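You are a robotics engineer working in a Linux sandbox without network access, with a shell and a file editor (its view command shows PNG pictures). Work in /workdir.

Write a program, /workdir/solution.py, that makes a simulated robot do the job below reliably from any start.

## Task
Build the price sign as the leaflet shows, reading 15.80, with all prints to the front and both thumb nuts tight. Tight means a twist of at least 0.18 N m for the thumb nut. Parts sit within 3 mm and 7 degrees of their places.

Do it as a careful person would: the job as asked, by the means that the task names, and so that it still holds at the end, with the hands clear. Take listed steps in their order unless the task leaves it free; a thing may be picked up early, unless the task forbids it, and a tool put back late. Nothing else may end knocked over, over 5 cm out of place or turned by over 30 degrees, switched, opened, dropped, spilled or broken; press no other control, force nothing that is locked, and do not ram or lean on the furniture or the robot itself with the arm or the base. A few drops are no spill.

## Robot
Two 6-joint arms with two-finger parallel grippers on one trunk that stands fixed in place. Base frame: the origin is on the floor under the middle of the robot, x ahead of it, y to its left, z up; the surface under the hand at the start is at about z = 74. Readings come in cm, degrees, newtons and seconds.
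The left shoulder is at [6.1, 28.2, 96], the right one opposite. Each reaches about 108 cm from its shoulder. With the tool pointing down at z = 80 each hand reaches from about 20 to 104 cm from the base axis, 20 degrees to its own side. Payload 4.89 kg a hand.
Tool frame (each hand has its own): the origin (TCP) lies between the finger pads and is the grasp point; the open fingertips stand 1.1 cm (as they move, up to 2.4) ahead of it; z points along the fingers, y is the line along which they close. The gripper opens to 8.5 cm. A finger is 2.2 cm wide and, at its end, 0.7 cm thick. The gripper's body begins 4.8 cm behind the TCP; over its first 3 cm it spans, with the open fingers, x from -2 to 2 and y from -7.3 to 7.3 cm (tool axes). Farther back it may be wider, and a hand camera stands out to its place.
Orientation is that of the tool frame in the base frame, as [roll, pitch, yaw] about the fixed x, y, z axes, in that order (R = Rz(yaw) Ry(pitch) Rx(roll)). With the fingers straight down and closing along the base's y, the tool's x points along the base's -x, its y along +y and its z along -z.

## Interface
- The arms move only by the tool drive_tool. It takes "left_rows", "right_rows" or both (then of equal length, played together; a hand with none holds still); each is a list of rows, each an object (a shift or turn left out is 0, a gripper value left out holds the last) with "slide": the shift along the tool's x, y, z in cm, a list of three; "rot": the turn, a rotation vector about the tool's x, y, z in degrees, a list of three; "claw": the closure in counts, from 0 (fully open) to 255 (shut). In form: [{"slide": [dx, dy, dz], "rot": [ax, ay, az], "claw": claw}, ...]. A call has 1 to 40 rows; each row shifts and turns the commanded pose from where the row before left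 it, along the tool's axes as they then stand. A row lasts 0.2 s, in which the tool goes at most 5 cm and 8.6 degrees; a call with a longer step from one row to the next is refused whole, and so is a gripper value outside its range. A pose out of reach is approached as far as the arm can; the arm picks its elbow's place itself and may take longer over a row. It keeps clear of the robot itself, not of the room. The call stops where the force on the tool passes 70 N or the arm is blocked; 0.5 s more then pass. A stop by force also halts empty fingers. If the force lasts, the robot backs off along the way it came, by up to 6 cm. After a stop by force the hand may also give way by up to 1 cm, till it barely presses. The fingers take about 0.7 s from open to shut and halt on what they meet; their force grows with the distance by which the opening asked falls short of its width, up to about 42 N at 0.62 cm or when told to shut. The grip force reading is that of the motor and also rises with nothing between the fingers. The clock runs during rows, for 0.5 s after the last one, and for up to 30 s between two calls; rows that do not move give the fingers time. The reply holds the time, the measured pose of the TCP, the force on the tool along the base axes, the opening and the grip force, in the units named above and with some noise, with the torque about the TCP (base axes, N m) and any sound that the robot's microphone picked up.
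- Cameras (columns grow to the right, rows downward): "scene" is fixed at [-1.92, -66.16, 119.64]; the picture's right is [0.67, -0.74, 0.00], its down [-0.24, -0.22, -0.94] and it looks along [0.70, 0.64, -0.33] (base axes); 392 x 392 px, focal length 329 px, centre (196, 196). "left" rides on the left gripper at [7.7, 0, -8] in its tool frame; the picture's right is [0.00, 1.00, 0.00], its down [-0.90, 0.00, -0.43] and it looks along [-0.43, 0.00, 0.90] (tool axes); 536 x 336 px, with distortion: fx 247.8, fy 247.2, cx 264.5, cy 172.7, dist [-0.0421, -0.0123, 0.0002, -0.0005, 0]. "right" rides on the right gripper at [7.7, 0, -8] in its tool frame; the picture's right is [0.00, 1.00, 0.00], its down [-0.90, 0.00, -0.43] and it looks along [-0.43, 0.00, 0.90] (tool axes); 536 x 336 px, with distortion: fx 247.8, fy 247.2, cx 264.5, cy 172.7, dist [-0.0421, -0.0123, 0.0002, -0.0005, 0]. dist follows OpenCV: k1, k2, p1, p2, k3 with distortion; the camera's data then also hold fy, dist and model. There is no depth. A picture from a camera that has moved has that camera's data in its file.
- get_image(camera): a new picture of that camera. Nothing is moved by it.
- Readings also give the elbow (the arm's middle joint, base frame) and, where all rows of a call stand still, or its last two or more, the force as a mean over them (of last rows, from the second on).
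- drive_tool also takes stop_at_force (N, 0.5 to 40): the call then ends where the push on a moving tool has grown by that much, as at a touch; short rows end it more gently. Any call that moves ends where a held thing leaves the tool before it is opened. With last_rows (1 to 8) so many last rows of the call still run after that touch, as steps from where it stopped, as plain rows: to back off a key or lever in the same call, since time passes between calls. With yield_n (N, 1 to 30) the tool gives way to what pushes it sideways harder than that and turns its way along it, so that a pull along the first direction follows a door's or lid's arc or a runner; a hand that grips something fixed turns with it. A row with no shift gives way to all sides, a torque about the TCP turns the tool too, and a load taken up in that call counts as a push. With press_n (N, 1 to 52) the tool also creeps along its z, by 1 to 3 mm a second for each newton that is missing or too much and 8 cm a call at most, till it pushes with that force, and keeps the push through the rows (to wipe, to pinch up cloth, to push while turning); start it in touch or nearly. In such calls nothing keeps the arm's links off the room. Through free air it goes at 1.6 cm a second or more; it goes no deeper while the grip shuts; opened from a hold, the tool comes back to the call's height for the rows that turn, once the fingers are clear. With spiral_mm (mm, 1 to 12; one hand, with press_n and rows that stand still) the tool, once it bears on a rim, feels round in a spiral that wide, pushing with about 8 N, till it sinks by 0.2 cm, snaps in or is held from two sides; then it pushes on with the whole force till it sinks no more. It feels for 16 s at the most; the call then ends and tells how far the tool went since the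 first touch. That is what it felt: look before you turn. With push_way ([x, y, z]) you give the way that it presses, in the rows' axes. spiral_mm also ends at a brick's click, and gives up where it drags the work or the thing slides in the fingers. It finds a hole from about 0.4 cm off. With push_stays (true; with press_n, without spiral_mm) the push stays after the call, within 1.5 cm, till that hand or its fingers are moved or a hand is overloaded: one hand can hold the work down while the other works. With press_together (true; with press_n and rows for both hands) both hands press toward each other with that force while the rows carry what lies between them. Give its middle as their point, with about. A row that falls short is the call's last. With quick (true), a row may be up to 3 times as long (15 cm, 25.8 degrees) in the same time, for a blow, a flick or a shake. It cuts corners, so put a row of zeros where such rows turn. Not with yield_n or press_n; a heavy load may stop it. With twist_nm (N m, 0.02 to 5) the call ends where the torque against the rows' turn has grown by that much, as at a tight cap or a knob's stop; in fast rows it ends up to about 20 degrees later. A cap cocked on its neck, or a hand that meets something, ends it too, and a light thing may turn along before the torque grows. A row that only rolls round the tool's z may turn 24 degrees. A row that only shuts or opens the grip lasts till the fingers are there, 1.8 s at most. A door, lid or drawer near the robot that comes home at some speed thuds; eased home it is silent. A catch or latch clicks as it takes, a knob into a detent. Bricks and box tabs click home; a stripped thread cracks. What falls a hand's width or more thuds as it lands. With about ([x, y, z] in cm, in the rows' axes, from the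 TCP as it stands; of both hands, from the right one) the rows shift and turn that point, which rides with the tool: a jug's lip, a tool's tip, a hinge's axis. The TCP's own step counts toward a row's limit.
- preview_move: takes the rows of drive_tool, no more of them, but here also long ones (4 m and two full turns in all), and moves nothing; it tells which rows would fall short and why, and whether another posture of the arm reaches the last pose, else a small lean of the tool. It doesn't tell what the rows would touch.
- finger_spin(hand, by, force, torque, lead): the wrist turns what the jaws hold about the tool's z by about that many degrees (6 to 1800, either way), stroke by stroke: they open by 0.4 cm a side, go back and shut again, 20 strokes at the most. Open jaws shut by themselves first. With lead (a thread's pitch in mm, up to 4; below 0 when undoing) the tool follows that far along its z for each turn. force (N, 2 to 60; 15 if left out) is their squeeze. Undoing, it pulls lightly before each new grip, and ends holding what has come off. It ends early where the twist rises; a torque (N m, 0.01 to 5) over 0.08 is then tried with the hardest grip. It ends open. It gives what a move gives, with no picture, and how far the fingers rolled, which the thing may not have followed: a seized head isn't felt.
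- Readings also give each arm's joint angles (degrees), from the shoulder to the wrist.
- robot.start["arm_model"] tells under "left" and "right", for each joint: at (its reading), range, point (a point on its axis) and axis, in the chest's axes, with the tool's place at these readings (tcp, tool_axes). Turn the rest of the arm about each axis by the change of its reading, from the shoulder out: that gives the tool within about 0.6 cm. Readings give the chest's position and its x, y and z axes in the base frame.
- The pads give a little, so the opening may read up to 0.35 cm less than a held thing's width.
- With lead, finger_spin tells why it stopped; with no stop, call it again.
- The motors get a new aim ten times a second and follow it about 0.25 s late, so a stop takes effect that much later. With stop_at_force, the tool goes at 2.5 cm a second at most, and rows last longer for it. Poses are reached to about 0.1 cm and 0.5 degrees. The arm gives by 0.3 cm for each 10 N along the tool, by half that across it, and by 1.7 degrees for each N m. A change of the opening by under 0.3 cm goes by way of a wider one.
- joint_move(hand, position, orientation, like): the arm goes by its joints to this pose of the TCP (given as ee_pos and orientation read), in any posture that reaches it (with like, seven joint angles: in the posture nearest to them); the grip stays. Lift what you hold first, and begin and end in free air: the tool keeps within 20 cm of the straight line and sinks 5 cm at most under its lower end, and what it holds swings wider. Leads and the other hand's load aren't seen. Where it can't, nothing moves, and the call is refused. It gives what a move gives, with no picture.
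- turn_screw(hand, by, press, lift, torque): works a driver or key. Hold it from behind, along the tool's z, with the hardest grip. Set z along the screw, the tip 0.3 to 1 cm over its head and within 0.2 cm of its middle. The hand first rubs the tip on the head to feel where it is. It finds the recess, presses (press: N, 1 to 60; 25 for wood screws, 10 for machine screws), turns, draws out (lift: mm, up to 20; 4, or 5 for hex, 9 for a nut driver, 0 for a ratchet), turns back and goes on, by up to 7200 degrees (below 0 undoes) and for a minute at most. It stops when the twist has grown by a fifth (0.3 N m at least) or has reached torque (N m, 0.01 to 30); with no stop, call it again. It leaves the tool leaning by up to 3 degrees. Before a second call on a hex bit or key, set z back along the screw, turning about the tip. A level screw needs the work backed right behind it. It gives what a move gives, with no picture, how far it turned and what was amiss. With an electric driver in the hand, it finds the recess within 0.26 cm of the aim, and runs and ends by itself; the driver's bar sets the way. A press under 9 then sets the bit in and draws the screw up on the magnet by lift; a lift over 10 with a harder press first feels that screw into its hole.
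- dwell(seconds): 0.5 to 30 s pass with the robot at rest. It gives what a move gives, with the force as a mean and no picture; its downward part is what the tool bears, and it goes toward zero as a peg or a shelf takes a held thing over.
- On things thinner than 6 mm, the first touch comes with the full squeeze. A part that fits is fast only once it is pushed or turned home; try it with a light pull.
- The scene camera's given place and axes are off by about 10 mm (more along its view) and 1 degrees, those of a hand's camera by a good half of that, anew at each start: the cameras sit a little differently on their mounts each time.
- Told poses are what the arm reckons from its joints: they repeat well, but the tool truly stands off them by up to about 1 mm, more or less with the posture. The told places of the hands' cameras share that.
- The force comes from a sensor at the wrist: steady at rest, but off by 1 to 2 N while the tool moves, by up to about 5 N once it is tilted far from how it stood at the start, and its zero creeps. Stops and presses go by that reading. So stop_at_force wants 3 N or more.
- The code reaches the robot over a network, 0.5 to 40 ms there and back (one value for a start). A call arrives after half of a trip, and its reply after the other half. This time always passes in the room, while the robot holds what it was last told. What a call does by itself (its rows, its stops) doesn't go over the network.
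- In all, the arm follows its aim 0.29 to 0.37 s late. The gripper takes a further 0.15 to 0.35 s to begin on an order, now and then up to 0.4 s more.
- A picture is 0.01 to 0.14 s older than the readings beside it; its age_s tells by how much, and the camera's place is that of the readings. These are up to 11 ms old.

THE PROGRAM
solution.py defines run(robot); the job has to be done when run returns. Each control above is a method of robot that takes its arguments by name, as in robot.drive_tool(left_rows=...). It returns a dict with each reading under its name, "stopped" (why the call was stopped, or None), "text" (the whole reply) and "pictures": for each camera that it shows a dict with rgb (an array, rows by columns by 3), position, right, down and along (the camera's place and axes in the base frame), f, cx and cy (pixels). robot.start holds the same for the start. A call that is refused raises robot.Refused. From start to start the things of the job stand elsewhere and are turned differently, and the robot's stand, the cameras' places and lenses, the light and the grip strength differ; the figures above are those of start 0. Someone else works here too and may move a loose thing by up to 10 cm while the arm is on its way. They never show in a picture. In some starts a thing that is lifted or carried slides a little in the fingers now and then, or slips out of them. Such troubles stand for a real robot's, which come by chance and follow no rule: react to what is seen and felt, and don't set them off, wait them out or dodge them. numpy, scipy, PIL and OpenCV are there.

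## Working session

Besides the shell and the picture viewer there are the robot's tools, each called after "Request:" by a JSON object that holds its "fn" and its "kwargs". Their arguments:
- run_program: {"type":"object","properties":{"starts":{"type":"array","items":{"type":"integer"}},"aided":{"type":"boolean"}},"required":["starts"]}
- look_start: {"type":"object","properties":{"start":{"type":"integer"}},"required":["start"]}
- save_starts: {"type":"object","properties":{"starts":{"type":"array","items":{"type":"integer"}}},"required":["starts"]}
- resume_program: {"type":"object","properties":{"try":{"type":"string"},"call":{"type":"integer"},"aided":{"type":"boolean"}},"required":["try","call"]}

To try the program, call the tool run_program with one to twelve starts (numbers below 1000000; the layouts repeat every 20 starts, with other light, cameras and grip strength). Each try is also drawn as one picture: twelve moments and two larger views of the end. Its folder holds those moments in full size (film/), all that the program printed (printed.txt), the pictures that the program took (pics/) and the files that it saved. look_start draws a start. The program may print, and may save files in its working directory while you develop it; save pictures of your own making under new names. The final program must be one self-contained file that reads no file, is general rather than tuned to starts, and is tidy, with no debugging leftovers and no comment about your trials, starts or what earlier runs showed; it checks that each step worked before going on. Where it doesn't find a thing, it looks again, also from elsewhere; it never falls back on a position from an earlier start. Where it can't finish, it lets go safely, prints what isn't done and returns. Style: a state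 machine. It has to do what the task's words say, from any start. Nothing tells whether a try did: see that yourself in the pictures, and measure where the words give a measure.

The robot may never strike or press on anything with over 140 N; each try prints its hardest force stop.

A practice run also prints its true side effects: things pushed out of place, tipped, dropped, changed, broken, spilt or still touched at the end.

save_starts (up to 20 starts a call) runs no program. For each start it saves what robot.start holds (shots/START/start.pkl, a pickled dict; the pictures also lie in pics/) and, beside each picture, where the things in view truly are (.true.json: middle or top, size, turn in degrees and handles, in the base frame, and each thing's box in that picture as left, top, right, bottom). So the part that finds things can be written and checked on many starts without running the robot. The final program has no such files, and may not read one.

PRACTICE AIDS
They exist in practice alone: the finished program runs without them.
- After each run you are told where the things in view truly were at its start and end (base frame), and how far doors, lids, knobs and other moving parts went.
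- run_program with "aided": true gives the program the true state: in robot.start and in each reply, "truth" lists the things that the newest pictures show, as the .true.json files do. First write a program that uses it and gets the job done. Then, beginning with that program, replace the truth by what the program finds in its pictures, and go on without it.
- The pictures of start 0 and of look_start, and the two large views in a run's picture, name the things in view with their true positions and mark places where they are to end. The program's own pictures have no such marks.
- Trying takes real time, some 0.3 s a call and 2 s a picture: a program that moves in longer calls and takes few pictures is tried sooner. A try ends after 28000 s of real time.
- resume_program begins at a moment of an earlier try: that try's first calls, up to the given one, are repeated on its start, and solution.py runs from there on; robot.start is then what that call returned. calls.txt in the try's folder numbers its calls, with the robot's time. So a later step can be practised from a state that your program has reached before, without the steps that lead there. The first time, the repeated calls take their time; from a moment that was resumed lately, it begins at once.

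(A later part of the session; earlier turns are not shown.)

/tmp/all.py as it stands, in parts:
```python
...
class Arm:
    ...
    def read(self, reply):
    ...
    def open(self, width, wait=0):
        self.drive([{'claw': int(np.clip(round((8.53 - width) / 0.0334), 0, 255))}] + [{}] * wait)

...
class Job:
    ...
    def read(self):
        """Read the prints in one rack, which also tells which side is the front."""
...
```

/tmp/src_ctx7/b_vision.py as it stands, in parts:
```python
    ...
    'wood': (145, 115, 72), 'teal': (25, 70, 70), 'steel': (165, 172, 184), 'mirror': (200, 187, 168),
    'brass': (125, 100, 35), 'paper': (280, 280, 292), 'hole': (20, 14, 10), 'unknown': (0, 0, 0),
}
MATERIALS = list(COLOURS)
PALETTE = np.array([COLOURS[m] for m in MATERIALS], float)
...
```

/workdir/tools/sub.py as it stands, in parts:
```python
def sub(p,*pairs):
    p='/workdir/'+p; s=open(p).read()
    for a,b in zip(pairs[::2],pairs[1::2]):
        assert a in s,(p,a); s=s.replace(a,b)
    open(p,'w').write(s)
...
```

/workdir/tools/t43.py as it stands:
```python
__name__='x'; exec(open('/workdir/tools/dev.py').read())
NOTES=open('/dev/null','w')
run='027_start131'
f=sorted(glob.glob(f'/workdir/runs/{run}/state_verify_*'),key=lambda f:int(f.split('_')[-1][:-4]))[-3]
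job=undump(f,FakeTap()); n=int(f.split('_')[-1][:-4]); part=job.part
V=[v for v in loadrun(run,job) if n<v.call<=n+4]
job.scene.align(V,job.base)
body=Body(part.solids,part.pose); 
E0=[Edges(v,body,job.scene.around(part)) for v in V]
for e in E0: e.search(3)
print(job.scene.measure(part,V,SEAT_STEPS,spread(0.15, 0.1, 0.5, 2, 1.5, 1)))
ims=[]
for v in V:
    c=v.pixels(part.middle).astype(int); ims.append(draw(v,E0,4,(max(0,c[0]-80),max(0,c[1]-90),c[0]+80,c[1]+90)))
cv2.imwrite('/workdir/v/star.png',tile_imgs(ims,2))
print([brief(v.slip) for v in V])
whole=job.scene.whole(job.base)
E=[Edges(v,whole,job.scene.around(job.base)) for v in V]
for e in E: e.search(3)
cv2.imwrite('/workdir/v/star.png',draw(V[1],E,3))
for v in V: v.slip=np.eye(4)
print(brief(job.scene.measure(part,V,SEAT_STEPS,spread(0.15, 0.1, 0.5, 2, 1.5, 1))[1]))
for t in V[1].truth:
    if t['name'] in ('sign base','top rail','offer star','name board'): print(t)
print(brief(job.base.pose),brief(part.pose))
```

```bash
cd /workdir && cat src/b_vision.py src/c_fit.py src/d_parts.py
```

```text
# ---------------------------------------------------------------- shapes and pictures

COLOURS = {
    'table': (150, 143, 130), 'orange': (205, 100, 25), 'black': (52, 54, 58),
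    'yellow': (175, 165, 30), 'red': (170, 30, 30), 'white': (195, 195, 195),
    'wood': (145, 115, 72), 'teal': (25, 70, 70), 'steel': (165, 172, 184), 'mirror': (200, 187, 168),
    'brass': (125, 100, 35), 'paper': (280, 280, 292), 'figures': (280, 280, 292), 'hole': (20, 14, 10),
    'unknown': (0, 0, 0),
}
MATERIALS = list(COLOURS)
PALETTE = np.array([COLOURS[m] for m in MATERIALS], float)
TABLE, STEEL, MIRROR, FIGURES, UNKNOWN = map(MATERIALS.index, ('table', 'steel', 'mirror', 'figures', 'unknown'))


class Solid:
    """A box, or a cylinder about its z, in the frame of a part."""

    def __init__(self, material, pose, half, is_round=False):
        self.material, self.pose = MATERIALS.index(material), pose
        self.half, self.is_round = np.asarray(half, float), is_round

    def moved(self, T):
        return Solid(MATERIALS[self.material], T @ self.pose, self.half, self.is_round)


def box(material, xs, ys, zs, pose=np.eye(4)):
    ends = np.sort(np.array([xs, ys, zs], float), axis=1)
    return Solid(material, pose @ frame(ends.mean(1)), (ends[:, 1] - ends[:, 0]) / 2)


def rod(material, x, y, radius, zs):
    return Solid(material, shift(x, y, np.mean(zs)), (radius, radius, abs(zs[1] - zs[0]) / 2), True)


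def both(size, middle=0.0):
    return middle - size / 2, middle + size / 2


def outline(solid, eye, spacing):
    """Points along the edges of a solid, and their directions, in the solid's own frame."""
    h, points, ways = solid.half, [], []

    def along(length):
        n = max(1, int(2 * length / spacing))
        return ((np.arange(n) + 0.5) / n * 2 - 1) * length

    if solid.is_round:
        n = max(12, int(2 * np.pi * h[0] / spacing))
        a = np.arange(n) * 2 * np.pi / n
        for z in (-h[2], h[2]):
            points.append(np.c_[h[0] * np.cos(a), h[0] * np.sin(a), np.full(n, z)])
            ways.append(np.c_[-np.sin(a), np.cos(a), np.zeros(n)])
        reach = np.hypot(eye[0], eye[1])
        if reach > h[0] and h[2] > 0.1:
            for side in (-1, 1):
                b = np.arctan2(eye[1], eye[0]) + side * np.arccos(h[0] / reach)
                z = along(h[2])
                points.append(np.c_[np.tile([h[0] * np.cos(b), h[0] * np.sin(b)], (len(z), 1)), z])
                ways.append(np.tile([0.0, 0.0, 1.0], (len(z), 1)))
    else:
        for k in range(3):
            i, j = (k + 1) % 3, (k + 2) % 3
            t = along(h[k])
            for si in (-1, 1):
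                for sj in (-1, 1):
                    if h[k] > 0.08 and (si * eye[i] > h[i] or sj * eye[j] > h[j]):
                        p = np.empty((len(t), 3))
                        p[:, k], p[:, i], p[:, j] = t, si * h[i], sj * h[j]
                        points.append(p)
                        ways.append(np.tile(np.eye(3)[k], (len(t), 1)))
    if not points:
        return np.empty((0, 3)), np.empty((0, 3))
    return np.vstack(points), np.vstack(ways)


def cast(eye, rays, placed):
    """For each ray the depth, material and face normal of the first of the (pose, solid) pairs met."""
    depth = np.full(len(rays), np.inf)
    material = np.full(len(rays), TABLE)
    normal = np.tile([0.0, 0.0, 1.0], (len(rays), 1))
    lengths = (rays ** 2).sum(1)
    for pose, solid in placed:
        T, h = pose @ solid.pose, solid.half
        to = T[:3, 3] - eye
        near = np.flatnonzero(to @ to - (rays @ to) ** 2 / lengths <= h @ h)
        if not len(near):
            continue
        o, d = -to @ T[:3, :3], rays[near] @ T[:3, :3]
        d[np.abs(d) < 1e-9] = 1e-9
        enter, leave = (-np.sign(d) * h - o) / d, (np.sign(d) * h - o) / d
        if solid.is_round:
            a, b = (d[:, :2] ** 2).sum(1), d[:, :2] @ o[:2]
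            disc = b * b - a * (o[:2] @ o[:2] - h[0] ** 2)
            root = np.sqrt(np.maximum(disc, 0))
            enter[:, 0] = enter[:, 1] = np.where(disc > 0, (-b - root) / a, np.inf)
            leave[:, 0] = leave[:, 1] = (-b + root) / a
        t, axis = enter.max(1), enter.argmax(1)
        hit = (t < leave.min(1)) & (t > 0) & (t < depth[near])
        axis, rows = axis[hit], near[hit]
        depth[rows], material[rows] = t[hit], solid.material
        normal[rows] = -np.sign(d[hit, axis])[:, None] * T[:3, :3].T[axis]
    return depth, material, normal


class Camera:
    """The lens of a hand camera, and its mount as far as it is known."""

    def __init__(self, picture, mount):
        self.focal = np.array([picture['f'], picture.get('fy', picture['f'])], float)
        self.centre = np.array([picture['cx'], picture['cy']], float) - 0.5
        self.dist = np.array(picture.get('dist', np.zeros(5)), float)
        self.size = np.array(picture['rgb'].shape[1::-1])
        self.mount = mount
        self.gain, self.balanced = np.ones(3, np.float32), False

    def balance(self, views, gain):
        """Scale the colours of these views and of all later ones."""
        self.gain, self.balanced = np.float32(gain), True
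        for view in views:
            view.rgb *= self.gain

    def bend(self, p):
        k1, k2, p1, p2, k3 = self.dist
        x, y = p[..., 0], p[..., 1]
        r2 = np.minimum(x * x + y * y, 2.5)
        gain = 1 + r2 * (k1 + r2 * (k2 + r2 * k3))
        return np.stack([x * gain + 2 * p1 * x * y + p2 * (r2 + 2 * x * x),
                         y * gain + p1 * (r2 + 2 * y * y) + 2 * p2 * x * y], -1)

    def pixels(self, points):
        z = np.maximum(points[..., 2:], 1e-3)
        return np.clip(self.bend(points[..., :2] / z), -50, 50) * self.focal + self.centre

    def rays(self, pixels):
        seen = (np.asarray(pixels, float) - self.centre) / self.focal
        p = seen.copy()
        for _ in range(8):
            p += seen - self.bend(p)
        return np.concatenate([p, np.ones_like(p[..., :1])], -1)

    def inside(self, pixels, margin=0.0):
        return ((pixels >= margin) & (pixels <= self.size - 1 - margin)).all(-1)


class View:
    """One picture, the pose of the tool that took it, and the solids (tool frame) that hide part of it."""

    def __init__(self, camera, rgb, tool, masks):
        self.camera, self.tool, self.masks = camera, tool, masks
        self.rgb = np.asarray(rgb, np.float32) * camera.gain
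        self.slip = np.eye(4)

    @property
    def pose(self):
        return self.tool @ self.slip @ self.camera.mount

    @cached_property
    def gradient(self):
        smooth = cv2.GaussianBlur(self.rgb, (0, 0), 0.9)
        return np.concatenate([np.gradient(smooth, axis=1), np.gradient(smooth, axis=0)], -1)

    def pixels(self, points):
        return self.camera.pixels(apply(inv(self.pose), points))

    def rays(self, pixels):
        return self.camera.rays(pixels) @ self.pose[:3, :3].T

    def sample(self, pixels, image=None):
        image = self.rgb if image is None else image
        flat = np.asarray(pixels, np.float32).reshape(-1, 2)
        grid = np.zeros((len(flat) // 1024 + 1, 1024, 2), np.float32)
        grid.reshape(-1, 2)[:len(flat)] = flat
        out = cv2.remap(image, grid, None, cv2.INTER_LINEAR, borderMode=cv2.BORDER_REPLICATE)
        return out.reshape((-1,) + image.shape[2:])[:len(flat)].reshape(np.shape(pixels)[:-1] + image.shape[2:])


# ---------------------------------------------------------------- fitting shapes to edges

class Body:
    """A rigid thing: its solids and its pose."""

    def __init__(self, solids, pose):
        self.solids, self.pose = solids, pose


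class Edges:
    """The edges that a body should show in a view, and where the picture has them."""

    def __init__(self, view, body, others, spacing=4.0, clear=2.2):
        self.view, self.body = view, body
        pose, eye = body.pose, view.pose[:3, 3]
        points, ways, owner = [np.empty((0, 3))], [np.empty((0, 3))], [np.empty(0, int)]
        for k, solid in enumerate(body.solids):
            if solid.material != UNKNOWN:
                local = apply(inv(pose @ solid.pose), eye)
                p, w = outline(solid, local, spacing * np.linalg.norm(local) / view.camera.focal[0])
                points.append(apply(solid.pose, p))
                ways.append(w @ solid.pose[:3, :3].T)
                owner.append(np.full(len(p), k))
        self.points, self.ways, self.owner = np.vstack(points), np.vstack(ways), np.concatenate(owner)
        self.contrast = np.zeros((len(self.points), 3))
        self.sides = np.zeros((len(self.points), 2), int)
        at, across = self.project()
        depth = apply(inv(view.pose) @ pose, self.points)[:, 2]
        keep = view.camera.inside(at, 4) & (depth > 2)
        self.select(keep)
        at, across, depth = at[keep], across[keep], depth[keep]
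        placed = [(b.pose, s) for b in [body] + list(others) for s in b.solids]
        placed += [(view.tool @ view.slip, s) for s in view.masks]
        probes = at[:, None] + across[:, None] * np.array([-clear, -0.1, 0.1, clear])[:, None]
        far, material, normal = cast(eye, view.rays(probes.reshape(-1, 2)), placed)
        far, material, normal = far.reshape(-1, 4), material.reshape(-1, 4), normal.reshape(-1, 4, 3)
        material[(material == MIRROR) & (normal[..., 2] > 0.7)] = STEEL
        self.sides = material[:, 1:3]
        self.contrast = edge_contrast(material[:, 1], normal[:, 1], material[:, 2], normal[:, 2])
        crease = material[:, 1] == material[:, 2]
        plain = [(material[:, i] == material[:, j]) & (((normal[:, i] * normal[:, j]).sum(1) > 0.9) | ~crease)
                 for i, j in ((0, 1), (2, 3))]
        visible = np.abs(far[:, 1:3].min(1) - depth) < 0.1
        self.select(plain[0] & plain[1] & visible & (material != UNKNOWN).all(1) & self.contrast.any(1))
        self.found = np.zeros((len(self.points), 2))
        self.across = np.zeros((len(self.points), 2))
        self.strength = np.zeros(len(self.points))

    def select(self, keep):
        for name in ('points', 'ways', 'owner', 'contrast', 'sides'):
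            setattr(self, name, getattr(self, name)[keep])

    def project(self):
        T = inv(self.view.pose) @ self.body.pose
        at = self.view.camera.pixels(apply(T, self.points))
        way = self.view.camera.pixels(apply(T, self.points + 0.01 * self.ways)) - at
        way /= np.linalg.norm(way, axis=1, keepdims=True) + 1e-12
        return at, np.c_[-way[:, 1], way[:, 0]]

    def search(self, reach):
        """Look across each edge, reach pixels either way, for the step in colour."""
        if not len(self.points):
            return
        at, self.across = self.project()
        way = np.c_[self.across[:, 1], -self.across[:, 0]]
        t = np.arange(-reach - 1.5, reach + 1.6, 0.5)
        line = at[:, None] + t[:, None] * self.across[:, None]
        rgb = sum(self.view.sample(line + s * way[:, None]) for s in (-1.2, 0.0, 1.2)) / 3
        level = np.einsum('ntc,nc->nt', rgb, self.contrast)
        slope = level[:, 4:] + level[:, 3:-1] - level[:, 1:-3] - level[:, :-4]
        t = t[2:-2]
        peaks = (slope[:, 1:-1] >= slope[:, :-2]) & (slope[:, 1:-1] > slope[:, 2:])
        score = np.where(peaks, slope[:, 1:-1], 0) / (1 + (t[1:-1] / reach) ** 2)
        k, n = score.argmax(1) + 1, np.arange(len(at))
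        a, b, c = slope[n, k - 1], slope[n, k], slope[n, k + 1]
        offset = t[k] + 0.25 * np.clip((a - c) / np.minimum(a - 2 * b + c, -1e-6), -1, 1)
        self.found = at + offset[:, None] * self.across
        self.strength = np.where(score.max(1) > 0, np.clip((b - 6) / 24, 0, 1), 0)

    def misses(self):
        T = inv(self.view.pose) @ self.body.pose
        return ((self.view.camera.pixels(apply(T, self.points)) - self.found) * self.across).sum(1)

    def slopes(self, G):
        """How the misses change as the edges take a step in the frame G (given in the camera's frame)."""
        X = apply(inv(self.view.pose) @ self.body.pose, self.points)
        camera = self.view.camera
        g = np.stack([((camera.pixels(X + 1e-3 * e) - camera.pixels(X)) * self.across).sum(1) * 1e3
                      for e in np.eye(3)], 1) @ G[:3, :3]
        return np.c_[g, np.cross(apply(inv(G), X), g)]


def edge_contrast(first, first_normal, second, second_normal):
    """The unit colour direction that rises from the first face to the second (zero: no useful edge)."""
    def colour(material, normal):
        return PALETTE[material] * np.where(normal[:, 2:] > 0.7, 1.0, 0.65)

    a, b = colour(first, first_normal), colour(second, second_normal)
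    step = b - a
    ground = PALETTE[TABLE] / np.linalg.norm(PALETTE[TABLE])
    hue = step - (step @ ground)[:, None] * ground
    shadow_proof = np.isin([first, second], (TABLE, MIRROR)).any(0) & (np.linalg.norm(hue, axis=1) > 22)
    step = np.where(shadow_proof[:, None], hue, step)
    size = np.linalg.norm(step, axis=1, keepdims=True)
    return np.where(size > 22, step / np.maximum(size, 1e-6), 0.0)


class Fit:
    """Least squares on edges. free maps each body to the spread allowed about its present pose;
    mount and slip do the same for the cameras' mounts and for the told pose of each view.
    Known bodies stay where they are, and the others only hide things."""

    def __init__(self, views, free, others=(), known=(), mount=None, slip=None, reaches=(6, 3, 2), spacing=4.0):
        self.unknowns = [(body, 'pose', s) for body, s in free.items()]
        if mount is not None:
            self.unknowns += [(c, 'mount', mount) for c in {id(v.camera): v.camera for v in views}.values()]
        if slip is not None:
            self.unknowns += [(v, 'slip', slip) for v in views]
        self.priors = [getattr(thing, name) for thing, name, _ in self.unknowns]
        self.edges, bodies = [], [*free, *known]
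        for reach in reaches:
            self.edges = [Edges(v, b, [o for o in [*bodies, *others] if o is not b], spacing)
                          for v in views for b in bodies]
            for e in self.edges:
                e.search(reach)
            for scale in (0.6, 0.35, 0.25):
                self.improve(max(0.35, reach * scale))

    def improve(self, scale):
        n = 6 * len(self.unknowns)
        H, g = np.zeros((n, n)), np.zeros(n)
        for k, (thing, name, allowed) in enumerate(self.unknowns):
            rows = np.arange(6 * k, 6 * k + 6)
            H[rows, rows] = 1 / allowed ** 2
            g[rows] = frame_step(inv(self.priors[k]) @ getattr(thing, name)) / allowed ** 2
        for e in self.edges:
            if not len(e.points):
                continue
            miss, J = e.misses(), np.zeros((len(e.points), n))
            for k, (thing, _, _) in enumerate(self.unknowns):
                if thing is e.body:
                    J[:, 6 * k:6 * k + 6] = e.slopes(inv(e.view.pose) @ e.body.pose)
                elif thing is e.view.camera:
                    J[:, 6 * k:6 * k + 6] = -e.slopes(np.eye(4))
                elif thing is e.view:
                    J[:, 6 * k:6 * k + 6] = -e.slopes(inv(e.view.camera.mount))
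            weight = e.strength / (1 + (miss / scale) ** 2) ** 2 / 0.6 ** 2
            H += J.T @ (J * weight[:, None])
            g += J.T @ (miss * weight)
        step = -np.linalg.solve(H, g)
        for k, (thing, name, _) in enumerate(self.unknowns):
            setattr(thing, name, getattr(thing, name) @ step_frame(step[6 * k:6 * k + 6]))

    def tally(self, body, view=None):
        """How many of the body's edges the pictures confirm and how many they should, for its x and its y.
        Mere folds count less than changes of colour."""
        seen, expected = np.zeros(2), np.full(2, 1.0)
        for e in self.edges:
            if e.body is body and view in (None, e.view) and len(e.points):
                weight = e.slopes(inv(e.view.pose) @ body.pose)[:, :2] ** 2
                weight /= (weight.sum(1, keepdims=True) + 1e-6) * np.where(e.sides[:, :1] == e.sides[:, 1:], 4, 1)
                seen += weight[(np.abs(e.misses()) < 1.3) & (e.strength > 0.15)].sum(0)
                expected += weight.sum(0)
        return seen, expected

    def share(self, body):
        seen, expected = self.tally(body)
        return float(seen.sum() / expected.sum())

    def support(self, body, view=None):
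        """The share of confirmed edges in the worse of the body's x and y, as far as these show any."""
        seen, expected = self.tally(body, view)
        return float((seen / expected)[expected >= min(5.0, expected.max())].min())


def snap(body, views, others, steps):
    """Give the body that one of the small steps (six-vectors) after which the views show most of its edges."""
    votes = -1e-3 * np.abs(steps).sum(1)
    for view in views:
        e = Edges(view, body, others, 5.0)
        if len(e.points):
            at, across = e.project()
            T = inv(view.pose) @ body.pose
            moves = [view.camera.pixels(apply(T @ step_frame(1e-3 * unit), e.points)) - at for unit in np.eye(6)]
            spots = np.round(at + np.tensordot(steps, np.array(moves) * 1e3, 1)).astype(int)
            spots = np.clip(spots, 0, view.camera.size - 1)
            wanted = (across[:, :, None] * e.contrast[:, None, :]).reshape(-1, 6).astype(np.float32)
            rise = np.einsum('snk,nk->sn', view.gradient[spots[..., 1], spots[..., 0]], wanted)
            votes += np.clip((rise - 1.5) / 7, 0, 1).sum(1)
    body.pose = body.pose @ step_frame(steps[votes.argmax()])


def step_grid(*reaches_and_counts):
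    """All steps on a grid, given as (reach, count) for each of the six freedoms."""
    ticks = [np.linspace(-reach, reach, count) for reach, count in reaches_and_counts]
    return np.stack(np.meshgrid(*ticks), -1).reshape(-1, 6) * spread(1, 1, 1, 1, 1, 1)


# ---------------------------------------------------------------- the kit
# Every part has its origin in the middle of its foot, x along the sign in the way of reading,
# y to the back and z up. A post's groove lies on its +x side.

TABLE_HEIGHT = 74.0
PLATE, POST_X = 1.6, 13.3
TILE_HEIGHT, POST_HEIGHT, STUD_HEIGHT = 7.0, 16.0, 18.4
RACK_FLOOR, RACK_RIM = 0.8, 2.0
RACK_SLOTS = (-9.9, -3.3, 3.3, 9.9)
POCKETS = {'1': -9.87, '5': -5.77, '.': -2.57, '8': 0.63, '0': 4.73, 'unit': 9.23}
TILE_WIDTHS = {'.': 1.6, 'unit': 4.2}


def base_solids():
    solids = [box('orange', both(30.28), both(8.9), (0.35, 1.46)),
              box('white', both(10.05), both(1.25, -3.4), (1.63, 1.65)),
              box('black', both(23.4), both(1.48), (PLATE, 2.73)),
              box('unknown', both(23.8), both(0.8), (2.6, 2.74))]
    for x in (-POST_X, POST_X):
        solids += [box('black', both(2.87, x), both(2.87), (PLATE, 4.35)),
                   box('unknown', both(2.2, x), both(2.2), (4.2, 4.36))]
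    return solids


def tile_solids(name):
    if name == 'unread':
        return [box('unknown', both(4.2), both(0.8), (0, TILE_HEIGHT))]
    width = TILE_WIDTHS.get(name, 3.4)
    solids = [box('red' if name == 'unit' else 'yellow', both(width - 0.04), both(0.79), (0.02, 6.97))]
    return solids + [box('unknown', both(width - 0.9), (-0.41, -0.39), (1.3, 6.3))]


def post_solids():
    """The sides of a post mirror the table; its top looks bluish."""
    return [box('mirror', both(2), both(2), (0, 15.9)), box('steel', (-1, 0.4), both(2), (15.9, 15.97)),
            box('steel', (0.4, 1), (-1, -0.53), (15.9, 15.97)), box('steel', (0.4, 1), (0.53, 1), (15.9, 15.97)),
            box('unknown', (0.45, 1.01), both(1.0), (7, 15.91)), rod('steel', 0, 0, 0.3, (15.97, STUD_HEIGHT))]


def bar_solids():
    return [box('black', both(24.36), both(1.78), (0.06, 1.34)), box('black', both(25.55), both(0.37), (0.1, 1.35))]


def board_solids():
    return [box('white', both(25.55), both(0.41), (0, 7.18)), box('teal', both(24.3), (-0.215, -0.2), (0.25, 6.98)),
            box('unknown', both(23), (-0.225, -0.2), (0.8, 6.3))]


def rail_solids():
    return [box('orange', both(29.17), both(2.39), (0.04, 1.18)), box('black', both(3.08), both(1.07), (1.18, 2.57)),
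            box('unknown', both(2.4), both(0.5), (2.5, 2.58))] + \
           [rod('hole', x, 0, 0.36, (1.17, 1.19)) for x in (-POST_X, POST_X)]


def nut_solids():
    return [rod('black', 0, 0, 1.28, (0.6, 1.52)), rod('brass', 0, 0, 0.62, (0.01, 0.6)),
            rod('hole', 0, 0, 0.3, (0, 1.6))]


def star_solids():
    return [box('red', both(2.37), both(0.38), (0, 3)), box('unknown', both(4.4), (-0.2, -0.18), (4, 6.4))] + \
           [box('red', both(5.03), both(0.38), both(5.03), shift(z=5.2) @ turn('y', 45 + 30 * k)) for k in range(3)]


def rack_solids(length, slot):
    return [box('wood', both(length - 0.05), (s * slot / 2, s * 2.2), (0.6, 1.95)) for s in (-1, 1)] + \
           [box('unknown', both(length - 0.1), both(4.3), (0, 0.6))]


def post_holder_solids():
    return [box('wood', both(11.97), both(5.98), (0, 0.74))] + \
           [box('wood', both(3.7, x), both(3.7), (0.74, 2.97)) for x in (-3.5, 3.5)]


def leaflet_solids():
    return [box('paper', both(42), (0, 0.2), (0, 29.7), turn('x', -27)),
            box('figures', both(39), (-0.02, 0), (1.5, 28.2), turn('x', -27))]


def finger_tip(opening):
    """How far the fingertips stand ahead of the grasp point."""
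    return 2.4 - 1.3 * (max(opening, 0.0) / 8.5) ** 2.5


def finger_solids(opening):
    tip, y, solids = finger_tip(opening), opening / 2, [box('unknown', both(5.0), both(7.6), (-12, -4.6))]
    for s in (-1, 1):
        solids += [box('unknown', both(2.3), (s * (y - 0.03), s * (y + 0.78)), (tip - 4, tip + 0.05)),
                   box('unknown', both(1.9), (s * (y + 0.7), s * (y + 1.5)), (tip - 5, tip - 0.7)),
                   box('unknown', both(4.2), (s * (y + 0.1), s * (y + 2.4)), (-9, tip - 3.2)),
                   box('unknown', both(3.2), (s * y, s * max(y + 5.0, 6.6)), (-9, tip - 3.7))]
    return solids


def hand_solids(opening):
    """The whole hand, with its wrist and its camera."""
    return finger_solids(opening) + [box('unknown', both(8.4), both(8.4), (-34, -8.5)),
                                     box('unknown', both(4), both(14.6), (-9, -4.8)),
                                     box('unknown', (2, 10.5), both(5), (-12.6, -6.5))]
```

View /workdir/v/star.png

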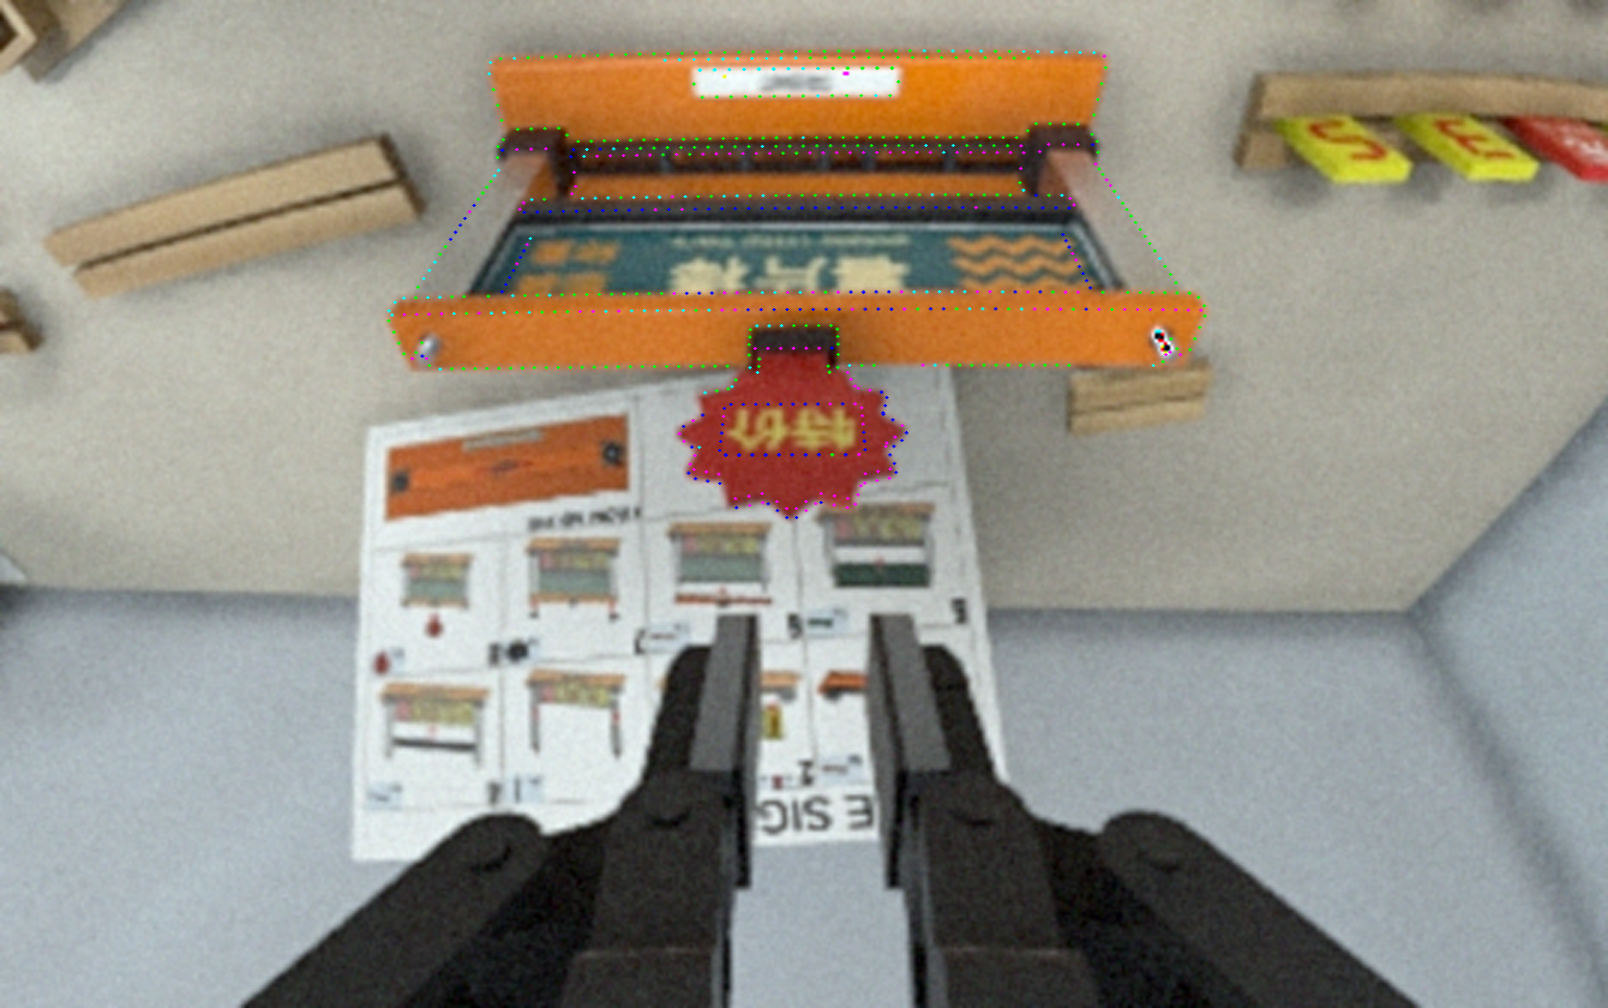

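```bash
cd /workdir && python - <<'E'
exec(open('/workdir/tools/sub.py').read())
sub('src/b_vision.py', """'paper': (280, 280, 292), 'figures': (280, 280, 292), 'hole': (20, 14, 10),
    'unknown': (0, 0, 0),
""", """'paper': (280, 280, 292), 'hole': (20, 14, 10), 'unknown': (0, 0, 0),
    'figures': (280, 280, 292),
""")
E
grep -n "FIGURES" src/*.py; sed -i 's/^V=\[v for v in loadrun/job.scene.every("leaflet")[0].solids=leaflet_solids()\nV=[v for v in loadrun/' tools/t43.py; python tools/t43.py | head -8; cat src/f_map.py src/g_scene.py
```

```text
src/b_vision.py:14:TABLE, STEEL, MIRROR, FIGURES, UNKNOWN = map(MATERIALS.index, ('table', 'steel', 'mirror', 'figures', 'unknown'))
src/h_stray.py:64:            explained = (tints(PALETTE)[name] > 0.3)[material] | np.isin(material, (FIGURES, UNKNOWN)) | np.isinf(depth)
(0.9261477045418957, array([[ 1.   , -0.007, -0.002,  0.035],
       [ 0.007,  1.   , -0.01 ,  0.054],
       [ 0.002,  0.01 ,  1.   ,  0.001],
       [ 0.   ,  0.   ,  0.   ,  1.   ]]))
[array([ 0.02, -0.  ,  0.03, -0.05, -0.11,  0.21]), array([-0.06,  0.08, -0.03,  0.11,  0.25,  0.2 ])]
[ 0.07  0.08 -0.01  0.78  0.04  0.58]
{'name': 'sign base', 'centre': [71.0, -3.0, 76.2], 'size': [30.4, 9.0, 4.4], 'yaw': -88.0, 'tilt': 0, 'foot_top_z': [74.0, 78.4]}
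{'name': 'name board', 'centre': [71.0, -3.1, 87.8], 'size': [25.6, 0.4, 7.2], 'yaw': -88.0, 'tilt': 0, 'foot_top_z': [84.2, 91.4]}


# ---------------------------------------------------------------- finding things on the table

def open_sight(view):
    """1 where the picture shows the room, 0 where it shows the hand itself."""
    width, height = view.camera.size
    grid = np.stack(np.meshgrid(np.arange(2, width, 4), np.arange(2, height, 4)), -1)
    depth = cast(view.pose[:3, 3], view.rays(grid.reshape(-1, 2)), [(view.tool, s) for s in view.masks])[0]
    free = cv2.erode(np.isinf(depth).reshape(grid.shape[:2]).astype(np.uint8), np.ones((3, 3)))
    return cv2.resize(free, (width, height), interpolation=cv2.INTER_NEAREST).astype(np.float32)


def ramp(value, low, high):
    return np.clip((value - low) / (high - low), 0, 1)


def tints(rgb):
    """How much each pixel, balanced on the table's colour, looks like each of the kit's colours (0 to 1)."""
    r, g, b = np.moveaxis(rgb, -1, 0)
    total = r + g + b + 20
    warm, ruddy = (r - b) / total - 0.045, (r - g) / total - 0.016
    depth, hue = np.hypot(warm, ruddy), np.degrees(np.arctan2(ruddy, warm))

    def around(middle, width):
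        return ramp(np.abs(hue - middle), width + 5, width)

    yellow, red = ramp(depth, 0.08, 0.22) * around(-2, 12), ramp(depth, 0.12, 0.35) * around(52, 11)
    plain = ramp(depth, 0.2, 0.11)
    return {'orange': ramp(depth, 0.2, 0.4) * around(31, 6), 'yellow': yellow, 'red': red,
            'print': np.maximum(ramp(depth, 0.15, 0.3) * around(25, 38) * (1 - around(28, 4)), yellow),
            'brass': ramp(depth, 0.05, 0.13) * around(8, 11), 'steel': ramp(-warm, 0.03, 0.06),
            'wood': ramp(depth, 0.04, 0.11) * ramp(depth, 0.36, 0.28) * around(22, 9),
            'teal': ramp(-ruddy, 0.04, 0.12), 'cool': ramp(-warm, 0.015, 0.04), 'plain': plain,
            'white': ramp(-warm, 0.015, 0.035) * ramp(total, 330, 430) * plain, 'table': ramp(depth, 0.04, 0.02),
            'dark': ramp(total, 370, 250) * plain * ramp(-warm, 0.0, 0.03)}


def table_colour(views):
    """The colour that the table has in these views."""
    return np.median(np.vstack([v.sample(pixels)[v.camera.inside(pixels) & (v.sample(pixels, open_sight(v)) > 0.9)]
                                for v in views for pixels in [v.pixels(TABLE_SPOTS)]]), 0)


TABLE_SPOTS = np.array([(x, y, TABLE_HEIGHT) for x in range(30, 80, 2) for y in range(-50, 52, 2)], float)


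class Patch:
    """A rectangle at height z that should have a tint, which a ring round it (from that far out) should lack.
    An upright one is a cut through a face that need not show in every view."""

    def __init__(self, tint, z, xs, ys, ring=0.5, upright=False):
        self.tint, self.z, self.xs, self.ys, self.ring, self.upright = tint, z, xs, ys, ring, upright

    def kernel(self, yaw, cell):
        reach = np.hypot(np.abs(self.xs).max(), np.abs(self.ys).max()) + (self.ring or 0) + 2
        ticks = np.arange(-int(reach / cell), int(reach / cell) + 1) * cell
        c, s = np.cos(np.radians(yaw)), np.sin(np.radians(yaw))
        x, y = c * ticks + s * ticks[:, None], c * ticks[:, None] - s * ticks
        outside = np.maximum(np.maximum(self.xs[0] - x, x - self.xs[1]), np.maximum(self.ys[0] - y, y - self.ys[1]))
        inner = ramp(outside, cell / 2, -cell / 2)
        if self.ring is None:
            return (inner / inner.sum()).astype(np.float32)
        ring = ramp(np.abs(outside - self.ring - 0.6), 0.6 + cell / 2, 0.6 - cell / 2)
        return (inner / inner.sum() - ring / ring.sum()).astype(np.float32)


class Map:
    """What several views show of a stretch of the table, laid out as seen from above."""

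    def __init__(self, views, xs, ys, cell=0.4):
        self.views, self.cell = views, cell
        self.xs, self.ys = np.arange(*xs, cell), np.arange(*ys, cell)
        self.sights = [open_sight(v) for v in views]
        self.tints = [tints(cv2.GaussianBlur(v.rgb, (0, 0), 0.8)) for v in views]
        self.levels = {}

    def layer(self, tint, z, power=1):
        """The mean of a tint over the level z above the table; masked where no view shows it.
        A higher power favours the views that show the tint."""
        if z not in self.levels:
            x, y = np.meshgrid(self.xs, self.ys)
            points = np.stack([x, y, np.full_like(x, TABLE_HEIGHT + z)], -1)
            self.levels[z] = []
            for view, sight in zip(self.views, self.sights):
                pixels = view.pixels(points).astype(np.float32)
                nearness = (40 / np.linalg.norm(points - view.pose[:3, 3], axis=2)) ** 2
                self.levels[z].append((pixels, cv2.remap(sight, pixels, None, cv2.INTER_NEAREST) * nearness))
        total = sum(cv2.remap(image[tint], pixels, None, cv2.INTER_LINEAR) ** power * weight
                    for image, (pixels, weight) in zip(self.tints, self.levels[z]))
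        weights = sum(weight for _, weight in self.levels[z])
        return np.ma.array((total / np.maximum(weights, 1e-3)) ** (1 / power), np.float32, mask=weights < 1e-3)

    def search(self, patches, yaws, count=1, apart=5.0, allowed=None):
        """The best places for a pattern of patches, as (score, pose on the table)."""
        layers = [self.layer(p.tint, p.z, 3 if p.upright else 1).filled(0) for p in patches]
        best, turned = np.full(layers[0].shape, -1.0), np.zeros(layers[0].shape)
        for yaw in yaws:
            scores = [cv2.filter2D(layer, -1, p.kernel(yaw, self.cell), borderType=cv2.BORDER_CONSTANT)
                      for p, layer in zip(patches, layers)]
            score = np.prod(np.maximum(scores, 0.02), 0) ** (1 / len(patches))
            turned[score > best] = yaw
            best = np.maximum(best, score)
        x, y = np.meshgrid(self.xs, self.ys)
        if allowed is not None:
            best[~allowed(x, y)] = -1
        found = []
        for _ in range(count):
            k = np.unravel_index(best.argmax(), best.shape)
            found.append((float(best[k]), planar(x[k], y[k], TABLE_HEIGHT, turned[k])))
            best[np.hypot(x - x[k], y - y[k]) < apart] = -1
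        return found


def table_edges(views):
    """The x at which the table begins, and the y at which it ends on the left, where a wall may stand."""
    def edge(area, axis, ticks, sign):
        profile = np.ma.median(area.layer('cool', 0.0), axis=axis)
        steps = sign * np.convolve(np.ma.diff(profile).filled(0), np.ones(5), 'same')
        return float(ticks[steps.argmax()] if steps.max() > 0.25 else ticks[-1 if sign > 0 else 0])

    front, left = Map(views, (14, 48), (-40, 45)), Map(views, (36, 95), (25, 90))
    return edge(front, 0, front.xs, -1), edge(left, 1, left.ys, 1)


# ---------------------------------------------------------------- what stands where

SHAPES = {'base': base_solids, 'post': post_solids, 'bar': bar_solids, 'board': board_solids, 'rail': rail_solids,
          'nut': nut_solids, 'star': star_solids, 'leaflet': leaflet_solids, 'post rack': post_holder_solids,
          'tile rack': lambda: rack_solids(26, 0.92), 'board rack': lambda: rack_solids(24, 0.5),
          'star rack': lambda: rack_solids(9, 0.5)}
LOADS = {'tile rack': [('tile', x, 0) for x in RACK_SLOTS], 'post rack': [('post', -3.5, 0), ('post', 3.5, 180)],
         'board rack': [('board', 0, 0)], 'star rack': [('star', 0, 0)]}
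PATCHES = {
    'base': [Patch('orange', 1.5, both(30.3), both(8.9)), Patch('plain', 1.5, both(10), both(1.1, -3.4), None)],
    'rail': [Patch('orange', 1.2, both(29.2), both(2.4))],
    'bar': [Patch('dark', 1.2, both(24.4), both(1.8)), Patch('plain', 1.2, both(24.4), both(6), None)],
    'nut': [Patch('dark', 1.2, both(2.1), both(2.1)), Patch('plain', 1.2, both(6), both(6), None)],
    'tile rack': [Patch('wood', 2.0, both(26), both(4.4))],
    'star rack': [Patch('wood', 2.0, both(9), both(4.4))],
    'board rack': [Patch('wood', 2.0, both(24), both(4.4))],
    'post rack': [Patch('wood', 0.8, both(12), both(6))],
    'leaflet': [Patch('white', 0.8, both(42), (0.2, 1.4), None), Patch('table', 0, both(42), (-2.5, -0.6), None),
                Patch('white', 4, both(42), (-1, 5))],
}
RIDER_PATCHES = {'tile': ('print', 2.0), 'star': ('red', 6.0), 'board': ('cool', 24.0)}
KIT = ('base', 'leaflet', 'tile rack', 'tile rack', 'star rack', 'board rack', 'post rack', 'rail', 'bar', 'nut', 'nut')
LEAST_MATCH = {'base': 0.27, 'leaflet': 0.14, 'tile rack': 0.45, 'star rack': 0.48, 'board rack': 0.27,
               'post rack': 0.28, 'rail': 0.5, 'bar': 0.52, 'nut': 0.68}
ON_TABLE = spread(1.5, 1.5, 0.03, 0.03, 0.03, 8)
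SURE = 0.46
STILL = (0, 1)


class Thing(Body):
    """A part, a rack or the base. What stands in a carrier moves with it."""

    def __init__(self, kind, pose, carrier=None):
        self.kind, self.carrier, self.home, self.print = kind, carrier, None, None
        self.placed, self.astray = False, False
        self.name = 'unread' if kind == 'tile' else kind
        super().__init__(tile_solids(self.name) if kind == 'tile' else SHAPES[kind](), pose)

    def label(self, name):
        if self.kind == 'tile':
            self.name, self.solids = name, tile_solids(name)

    @property
    def height(self):
        return bounds(self.solids)[1][2]

    @property
    def middle(self):
        return apply(self.pose, np.mean(bounds(self.solids), 0))

    @property
    def root(self):
        return self.carrier or self


class Scene:
    """The things found so far, the walls and, while both hands are at one part, the one that keeps still."""

    def __init__(self):
        self.things, self.front_edge, self.left_edge = [], 20.0, 80.0
        self.hand = []

    @property
    def back_edge(self):
        """The table reaches at least as far as the leaflet's stand."""
        return min([t.pose[0, 3] + 21 for t in self.every('leaflet')] + [115.0])

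    def walls(self):
        """The walls, and the robot's own trunk."""
        return [Body([box('unknown', (-30, 20), both(90), (0, 100))], np.eye(4)),
                Body([box('unknown', (-60, 160), (0, 30), (0, 220))], shift(y=self.left_edge)),
                Body([box('unknown', (0, 30), (-160, 160), (0, 220))], shift(x=self.back_edge))]

    def map(self, views):
        return Map(views, (self.front_edge + 1, self.back_edge - 4), (-56, self.left_edge - 1))

    def every(self, kind):
        return [t for t in self.things if t.kind == kind]

    def riders(self, thing):
        return [t for t in self.things if t.carrier is thing]

    def whole(self, thing):
        """The thing and what stands in it, as one body."""
        extra = [s.moved(inv(thing.pose) @ t.pose) for t in self.riders(thing) for s in t.solids]
        return Body(thing.solids + extra, thing.pose)

    def move(self, thing, pose):
        for rider in self.riders(thing):
            rider.pose = pose @ inv(thing.pose) @ rider.pose
        thing.pose = pose

    def around(self, thing):
        """What else may hide the thing in a picture."""
        return self.hand + [t for t in self.things
                            if thing not in (t, t.carrier) and np.linalg.norm(t.pose[:2, 3] - thing.pose[:2, 3]) < 35]

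    def refine(self, thing, views, reach):
        """Fit a thing that is within reach (cm) of its pose to the views; gives the share of confirmed edges."""
        body, others = self.whole(thing), self.around(thing)
        length = np.ptp(bounds(thing.solids), axis=0)[0]
        swing = STILL if thing.kind == 'nut' else (min(12, 70 * reach / length), 9)
        snap(body, views, others, step_grid((reach, 17), (reach, 17), STILL, STILL, STILL, swing))
        fit = Fit(views, {body: ON_TABLE}, others, reaches=(4, 2.5))
        self.move(thing, planar(*body.pose[:2, 3], TABLE_HEIGHT, yaw_of(body.pose)))
        return fit.support(body)

    def confirm(self, thing, view):
        """Touch up a thing's pose if the view shows it about there; else leave it and give False."""
        was, body = thing.pose, self.whole(thing)
        fit = Fit([view], {body: spread(0.15, 0.15, 0.03, 0.03, 0.03, 0.4)}, self.around(thing), reaches=(4, 2.5))
        self.move(thing, planar(*body.pose[:2, 3], TABLE_HEIGHT, yaw_of(body.pose)))
        note('confirm', fit.support(body))
        if fit.support(body) > SURE or self.refine(thing, [view], 1.0) > SURE:
            return True
        self.move(thing, was)
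        return False

    def align(self, views, thing):
        """Correct the views' poses by a thing whose pose is taken as right."""
        Fit(views, {}, self.around(thing), [self.whole(thing)], slip=spread(0.15, 0.15, 0.1, 0.2, 0.2, 0.3),
            reaches=(4, 2.5))

    def measure(self, part, views, steps, allowed):
        """The share of a part's edges that the views confirm, and its pose relative to where it is taken to be."""
        body, others = Body(part.solids, part.pose), self.around(part)
        snap(body, views, others, steps)
        fit = Fit(views, {body: allowed}, others, reaches=(3, 2))
        return fit.share(body), inv(part.pose) @ body.pose

    def post_lean(self, post, views):
        """How far a post's top stands off its place, along the sign."""
        miss = self.measure(post, views, step_grid(STILL, STILL, STILL, STILL, (2.5, 11), STILL),
                            spread(0.05, 0.05, 0.05, 0.3, 1.5, 2))[1]
        return apply(miss, (0, 0, STUD_HEIGHT))[0] * (post.pose[:3, 0] @ post.carrier.pose[:3, 0])

    def free_places(self, part, rest, near):
        """Poses of a part that rests that way on the table with room all round; the best and nearest first."""
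        brink = Body([box('unknown', (0, self.front_edge + 3), both(200), (0, 100))], np.eye(4))
        others, places = Obstacles(self.things + self.walls() + [brink], 0), []
        rest = shift(*-apply(rest, np.mean(bounds(part.solids), 0))[:2]) @ rest
        spots = np.array([shift(x, y) for x in range(41, 78, 3) for y in range(-36, 37, 3)])
        for yaw in range(0, 360, 30):
            pose = turn('z', yaw) @ rest
            balls = body_balls(Body(part.solids, pose))
            rooms = others.clearances(spots, balls[np.linspace(0, len(balls) - 1, 12).astype(int)])
            merits = np.minimum(rooms, 12) - 0.05 * np.linalg.norm(spots[:, :2, 3] - near[:2, 3], axis=1)
            places += [(merits[k] - 0.01 * gap(pose, near)[1], spots[k] @ pose) for k in np.argsort(-merits)[:40:8]]
        return [pose for _, pose in sorted(places, key=lambda place: -place[0])]

    def patches(self, thing):
        patches = list(PATCHES[thing.kind])
        for rider in self.riders(thing):
            if rider.kind in RIDER_PATCHES and not rider.placed:
                tint, width = RIDER_PATCHES[rider.kind]
                patches.append(Patch(tint, 6.0, both(width, (inv(thing.pose) @ rider.pose)[0, 3]), both(0.7), None, True))
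        return patches

    def vacant(self, thing, x, y):
        """Where on a grid the thing's middle could be without lying in another thing."""
        free = np.ones(x.shape, bool)
        for other in self.things:
            if other is not thing and other.carrier is None:
                low, high = bounds(other.solids)
                local = apply(inv(other.pose), np.stack([x, y, np.full_like(x, TABLE_HEIGHT)], -1))[..., :2]
                free &= (np.maximum(low[:2] - local, local - high[:2]) > 0.9).any(-1)
        return free

    def locate(self, thing, area, yaws, strictness=1.0, within=999.0):
        """Look for the thing in the mapped area and put it at the best match. False if nothing matches."""
        was, matches = thing.pose, []

        def allowed(x, y):
            return self.vacant(thing, x, y) & (np.hypot(x - was[0, 3], y - was[1, 3]) < within)

        for score, pose in area.search(self.patches(thing), yaws, 7 if thing.kind == 'leaflet' else 3, 3.0, allowed):
            if not matches or score > 0.7 * matches[0][1]:
                self.move(thing, pose)
                support = self.refine(thing, area.views, 2.0)
                vacant = self.vacant(thing, *thing.pose[:2, 3:]).all()
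                matches.append((score * (support + 0.25) * vacant, score, thing.pose, support))
        best = max(matches, key=lambda match: match[0])
        thing.matches = matches
        found = best[0] > strictness * LEAST_MATCH[thing.kind]
        self.move(thing, best[2] if found else was)
        return found

    def discover(self, kind, area, strictness=1.0):
        """Add a thing of that kind, with what stands in it, if the area shows one."""
        thing = Thing(kind, np.eye(4))
        new = [thing] + [Thing(part, planar(x, 0, RACK_FLOOR, yaw), thing) for part, x, yaw in LOADS.get(kind, [])]
        self.things += new
        yaws = {'base': range(-180, 180, 3), 'nut': (0,), 'leaflet': range(-120, -59, 3)}.get(kind, range(-180, 0, 3))
        if not self.locate(thing, area, yaws, strictness):
            self.things = [t for t in self.things if t not in new]

    def missing(self):
        kinds = list(KIT)
        for thing in self.things:
            if thing.kind in kinds:
                kinds.remove(thing.kind)
        return kinds


# ---------------------------------------------------------------- prints and grooves

SEGMENTS = {'a': (both(1.65), both(0.5, 6.2)), 'g': (both(1.65), both(0.5, 4.15)), 'd': (both(1.65), both(0.5, 2.1)),
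            'f': (both(0.5, -0.92), (4.25, 6.0)), 'b': (both(0.5, 0.92), (4.25, 6.0)),
            'e': (both(0.5, -0.92), (2.3, 4.05)), 'c': (both(0.5, 0.92), (2.3, 4.05)),
            'i': (both(0.45), (2.35, 6.0)), 'p': (both(0.65), both(0.65, 2.2))}
GLYPHS = {'0': 'abcdef', '1': 'i', '2': 'abdeg', '3': 'abcdg', '4': 'bcfg', '5': 'acdfg', '6': 'acdefg', '7': 'abc',
          '8': 'abcdefg', '9': 'abcdfg', '.': 'p', None: ''}


def face(view, part, xs, zs, y):
    """The colours on an upright plane of a part, in cells of a millimetre."""
    x, z = np.meshgrid(np.arange(*xs, 0.1), np.arange(*zs, 0.1))
    return view.sample(view.pixels(apply(part.pose, np.stack([x, np.full_like(x, y), z], -1))))


def redness(rgb):
    return ramp(rgb[..., 1] / (rgb[..., 0] + 10), 0.75, 0.35)


def glyph_picture(name):
    x, z = np.meshgrid(np.arange(-1.3, 1.31, 0.1), np.arange(1.7, 6.61, 0.1))
    picture = np.zeros_like(x)
    for xs, zs in (SEGMENTS[key] for key in GLYPHS[name]):
        picture[(x > xs[0]) & (x < xs[1]) & (z > zs[0]) & (z < zs[1])] = 1
    return cv2.GaussianBlur(picture, (0, 0), 0.8)


def read_tile(rgb):
    """What is printed on a tile's face, given with a margin; None if nothing can be read."""
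    ink = redness(rgb)
    if ink.mean() > 0.52:
        return 'unit' if (ink[8:-8, 8:-8] < 0.4).mean() > 0.05 else None

    def misfit(name):
        picture = glyph_picture(name)
        windows = np.lib.stride_tricks.sliding_window_view(ink, picture.shape).reshape(-1, *picture.shape)
        return min(np.abs(cv2.GaussianBlur(window - picture, (0, 0), 1.5)).max() for window in windows)

    misfits = {name: misfit(name) for name in GLYPHS}
    best, second = sorted(misfits, key=misfits.get)[:2]
    note('misfits', best, misfits[best], second, misfits[second])
    return best if misfits[best] < 0.85 * misfits[second] else None


def read_front(view, part):
    """The name of a tile, the board or the star if the view shows its print on the front, else None."""
    if part.kind == 'tile':
        return read_tile(face(view, part, (-1.7, 1.71), (1.3, 7.01), -0.4))
    if part.kind == 'board':
        note('teal', tints(face(view, part, both(22), (2, 6.5), -0.2))['teal'].mean())
        return 'board' if tints(face(view, part, both(22), (2, 6.5), -0.2))['teal'].mean() > 0.15 else None
    note('red', tints(face(view, part, both(3.6), (4.4, 6.0), -0.2))['red'].mean())
    return 'star' if tints(face(view, part, both(3.6), (4.4, 6.0), -0.2))['red'].mean() < 0.6 else None


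def groove_turn(views, post):
    """By how much to turn a post's frame to have its x toward the groove, which shows as a notch in its top:
    darker than that, or less blue. None if the views leave it in doubt."""
    spot = np.array([(x, y, POST_HEIGHT) for x in (0.55, 0.68, 0.8) for y in (-0.3, -0.1, 0.1, 0.3)])
    points = np.vstack([apply(post.pose @ turn('z', angle), spot) for angle in (0, 90, 180, 270)])
    stud, signs = rod('steel', 0, 0, 0.42, (POST_HEIGHT, STUD_HEIGHT + 0.1)), []
    for view in views:
        eye = view.pose[:3, 3]
        hidden = cast(eye, points - eye, [(post.pose, stud)] + [(view.tool, s) for s in view.masks])[0] < 1
        r, g, b = view.sample(view.pixels(points)).T
        sign = np.ma.array(12 * (r - b) / (r + g + b + 20) - np.log(r + g + b + 20), mask=hidden).reshape(4, -1)
        signs.append(sign - np.ma.median(sign))
    levels = np.ma.hstack(signs).mean(1).filled(0)
    note('groove', levels)
    second, best = np.argsort(levels)[-2:]
    return 90 * best if levels[best] - levels[second] > 0.15 else None
```

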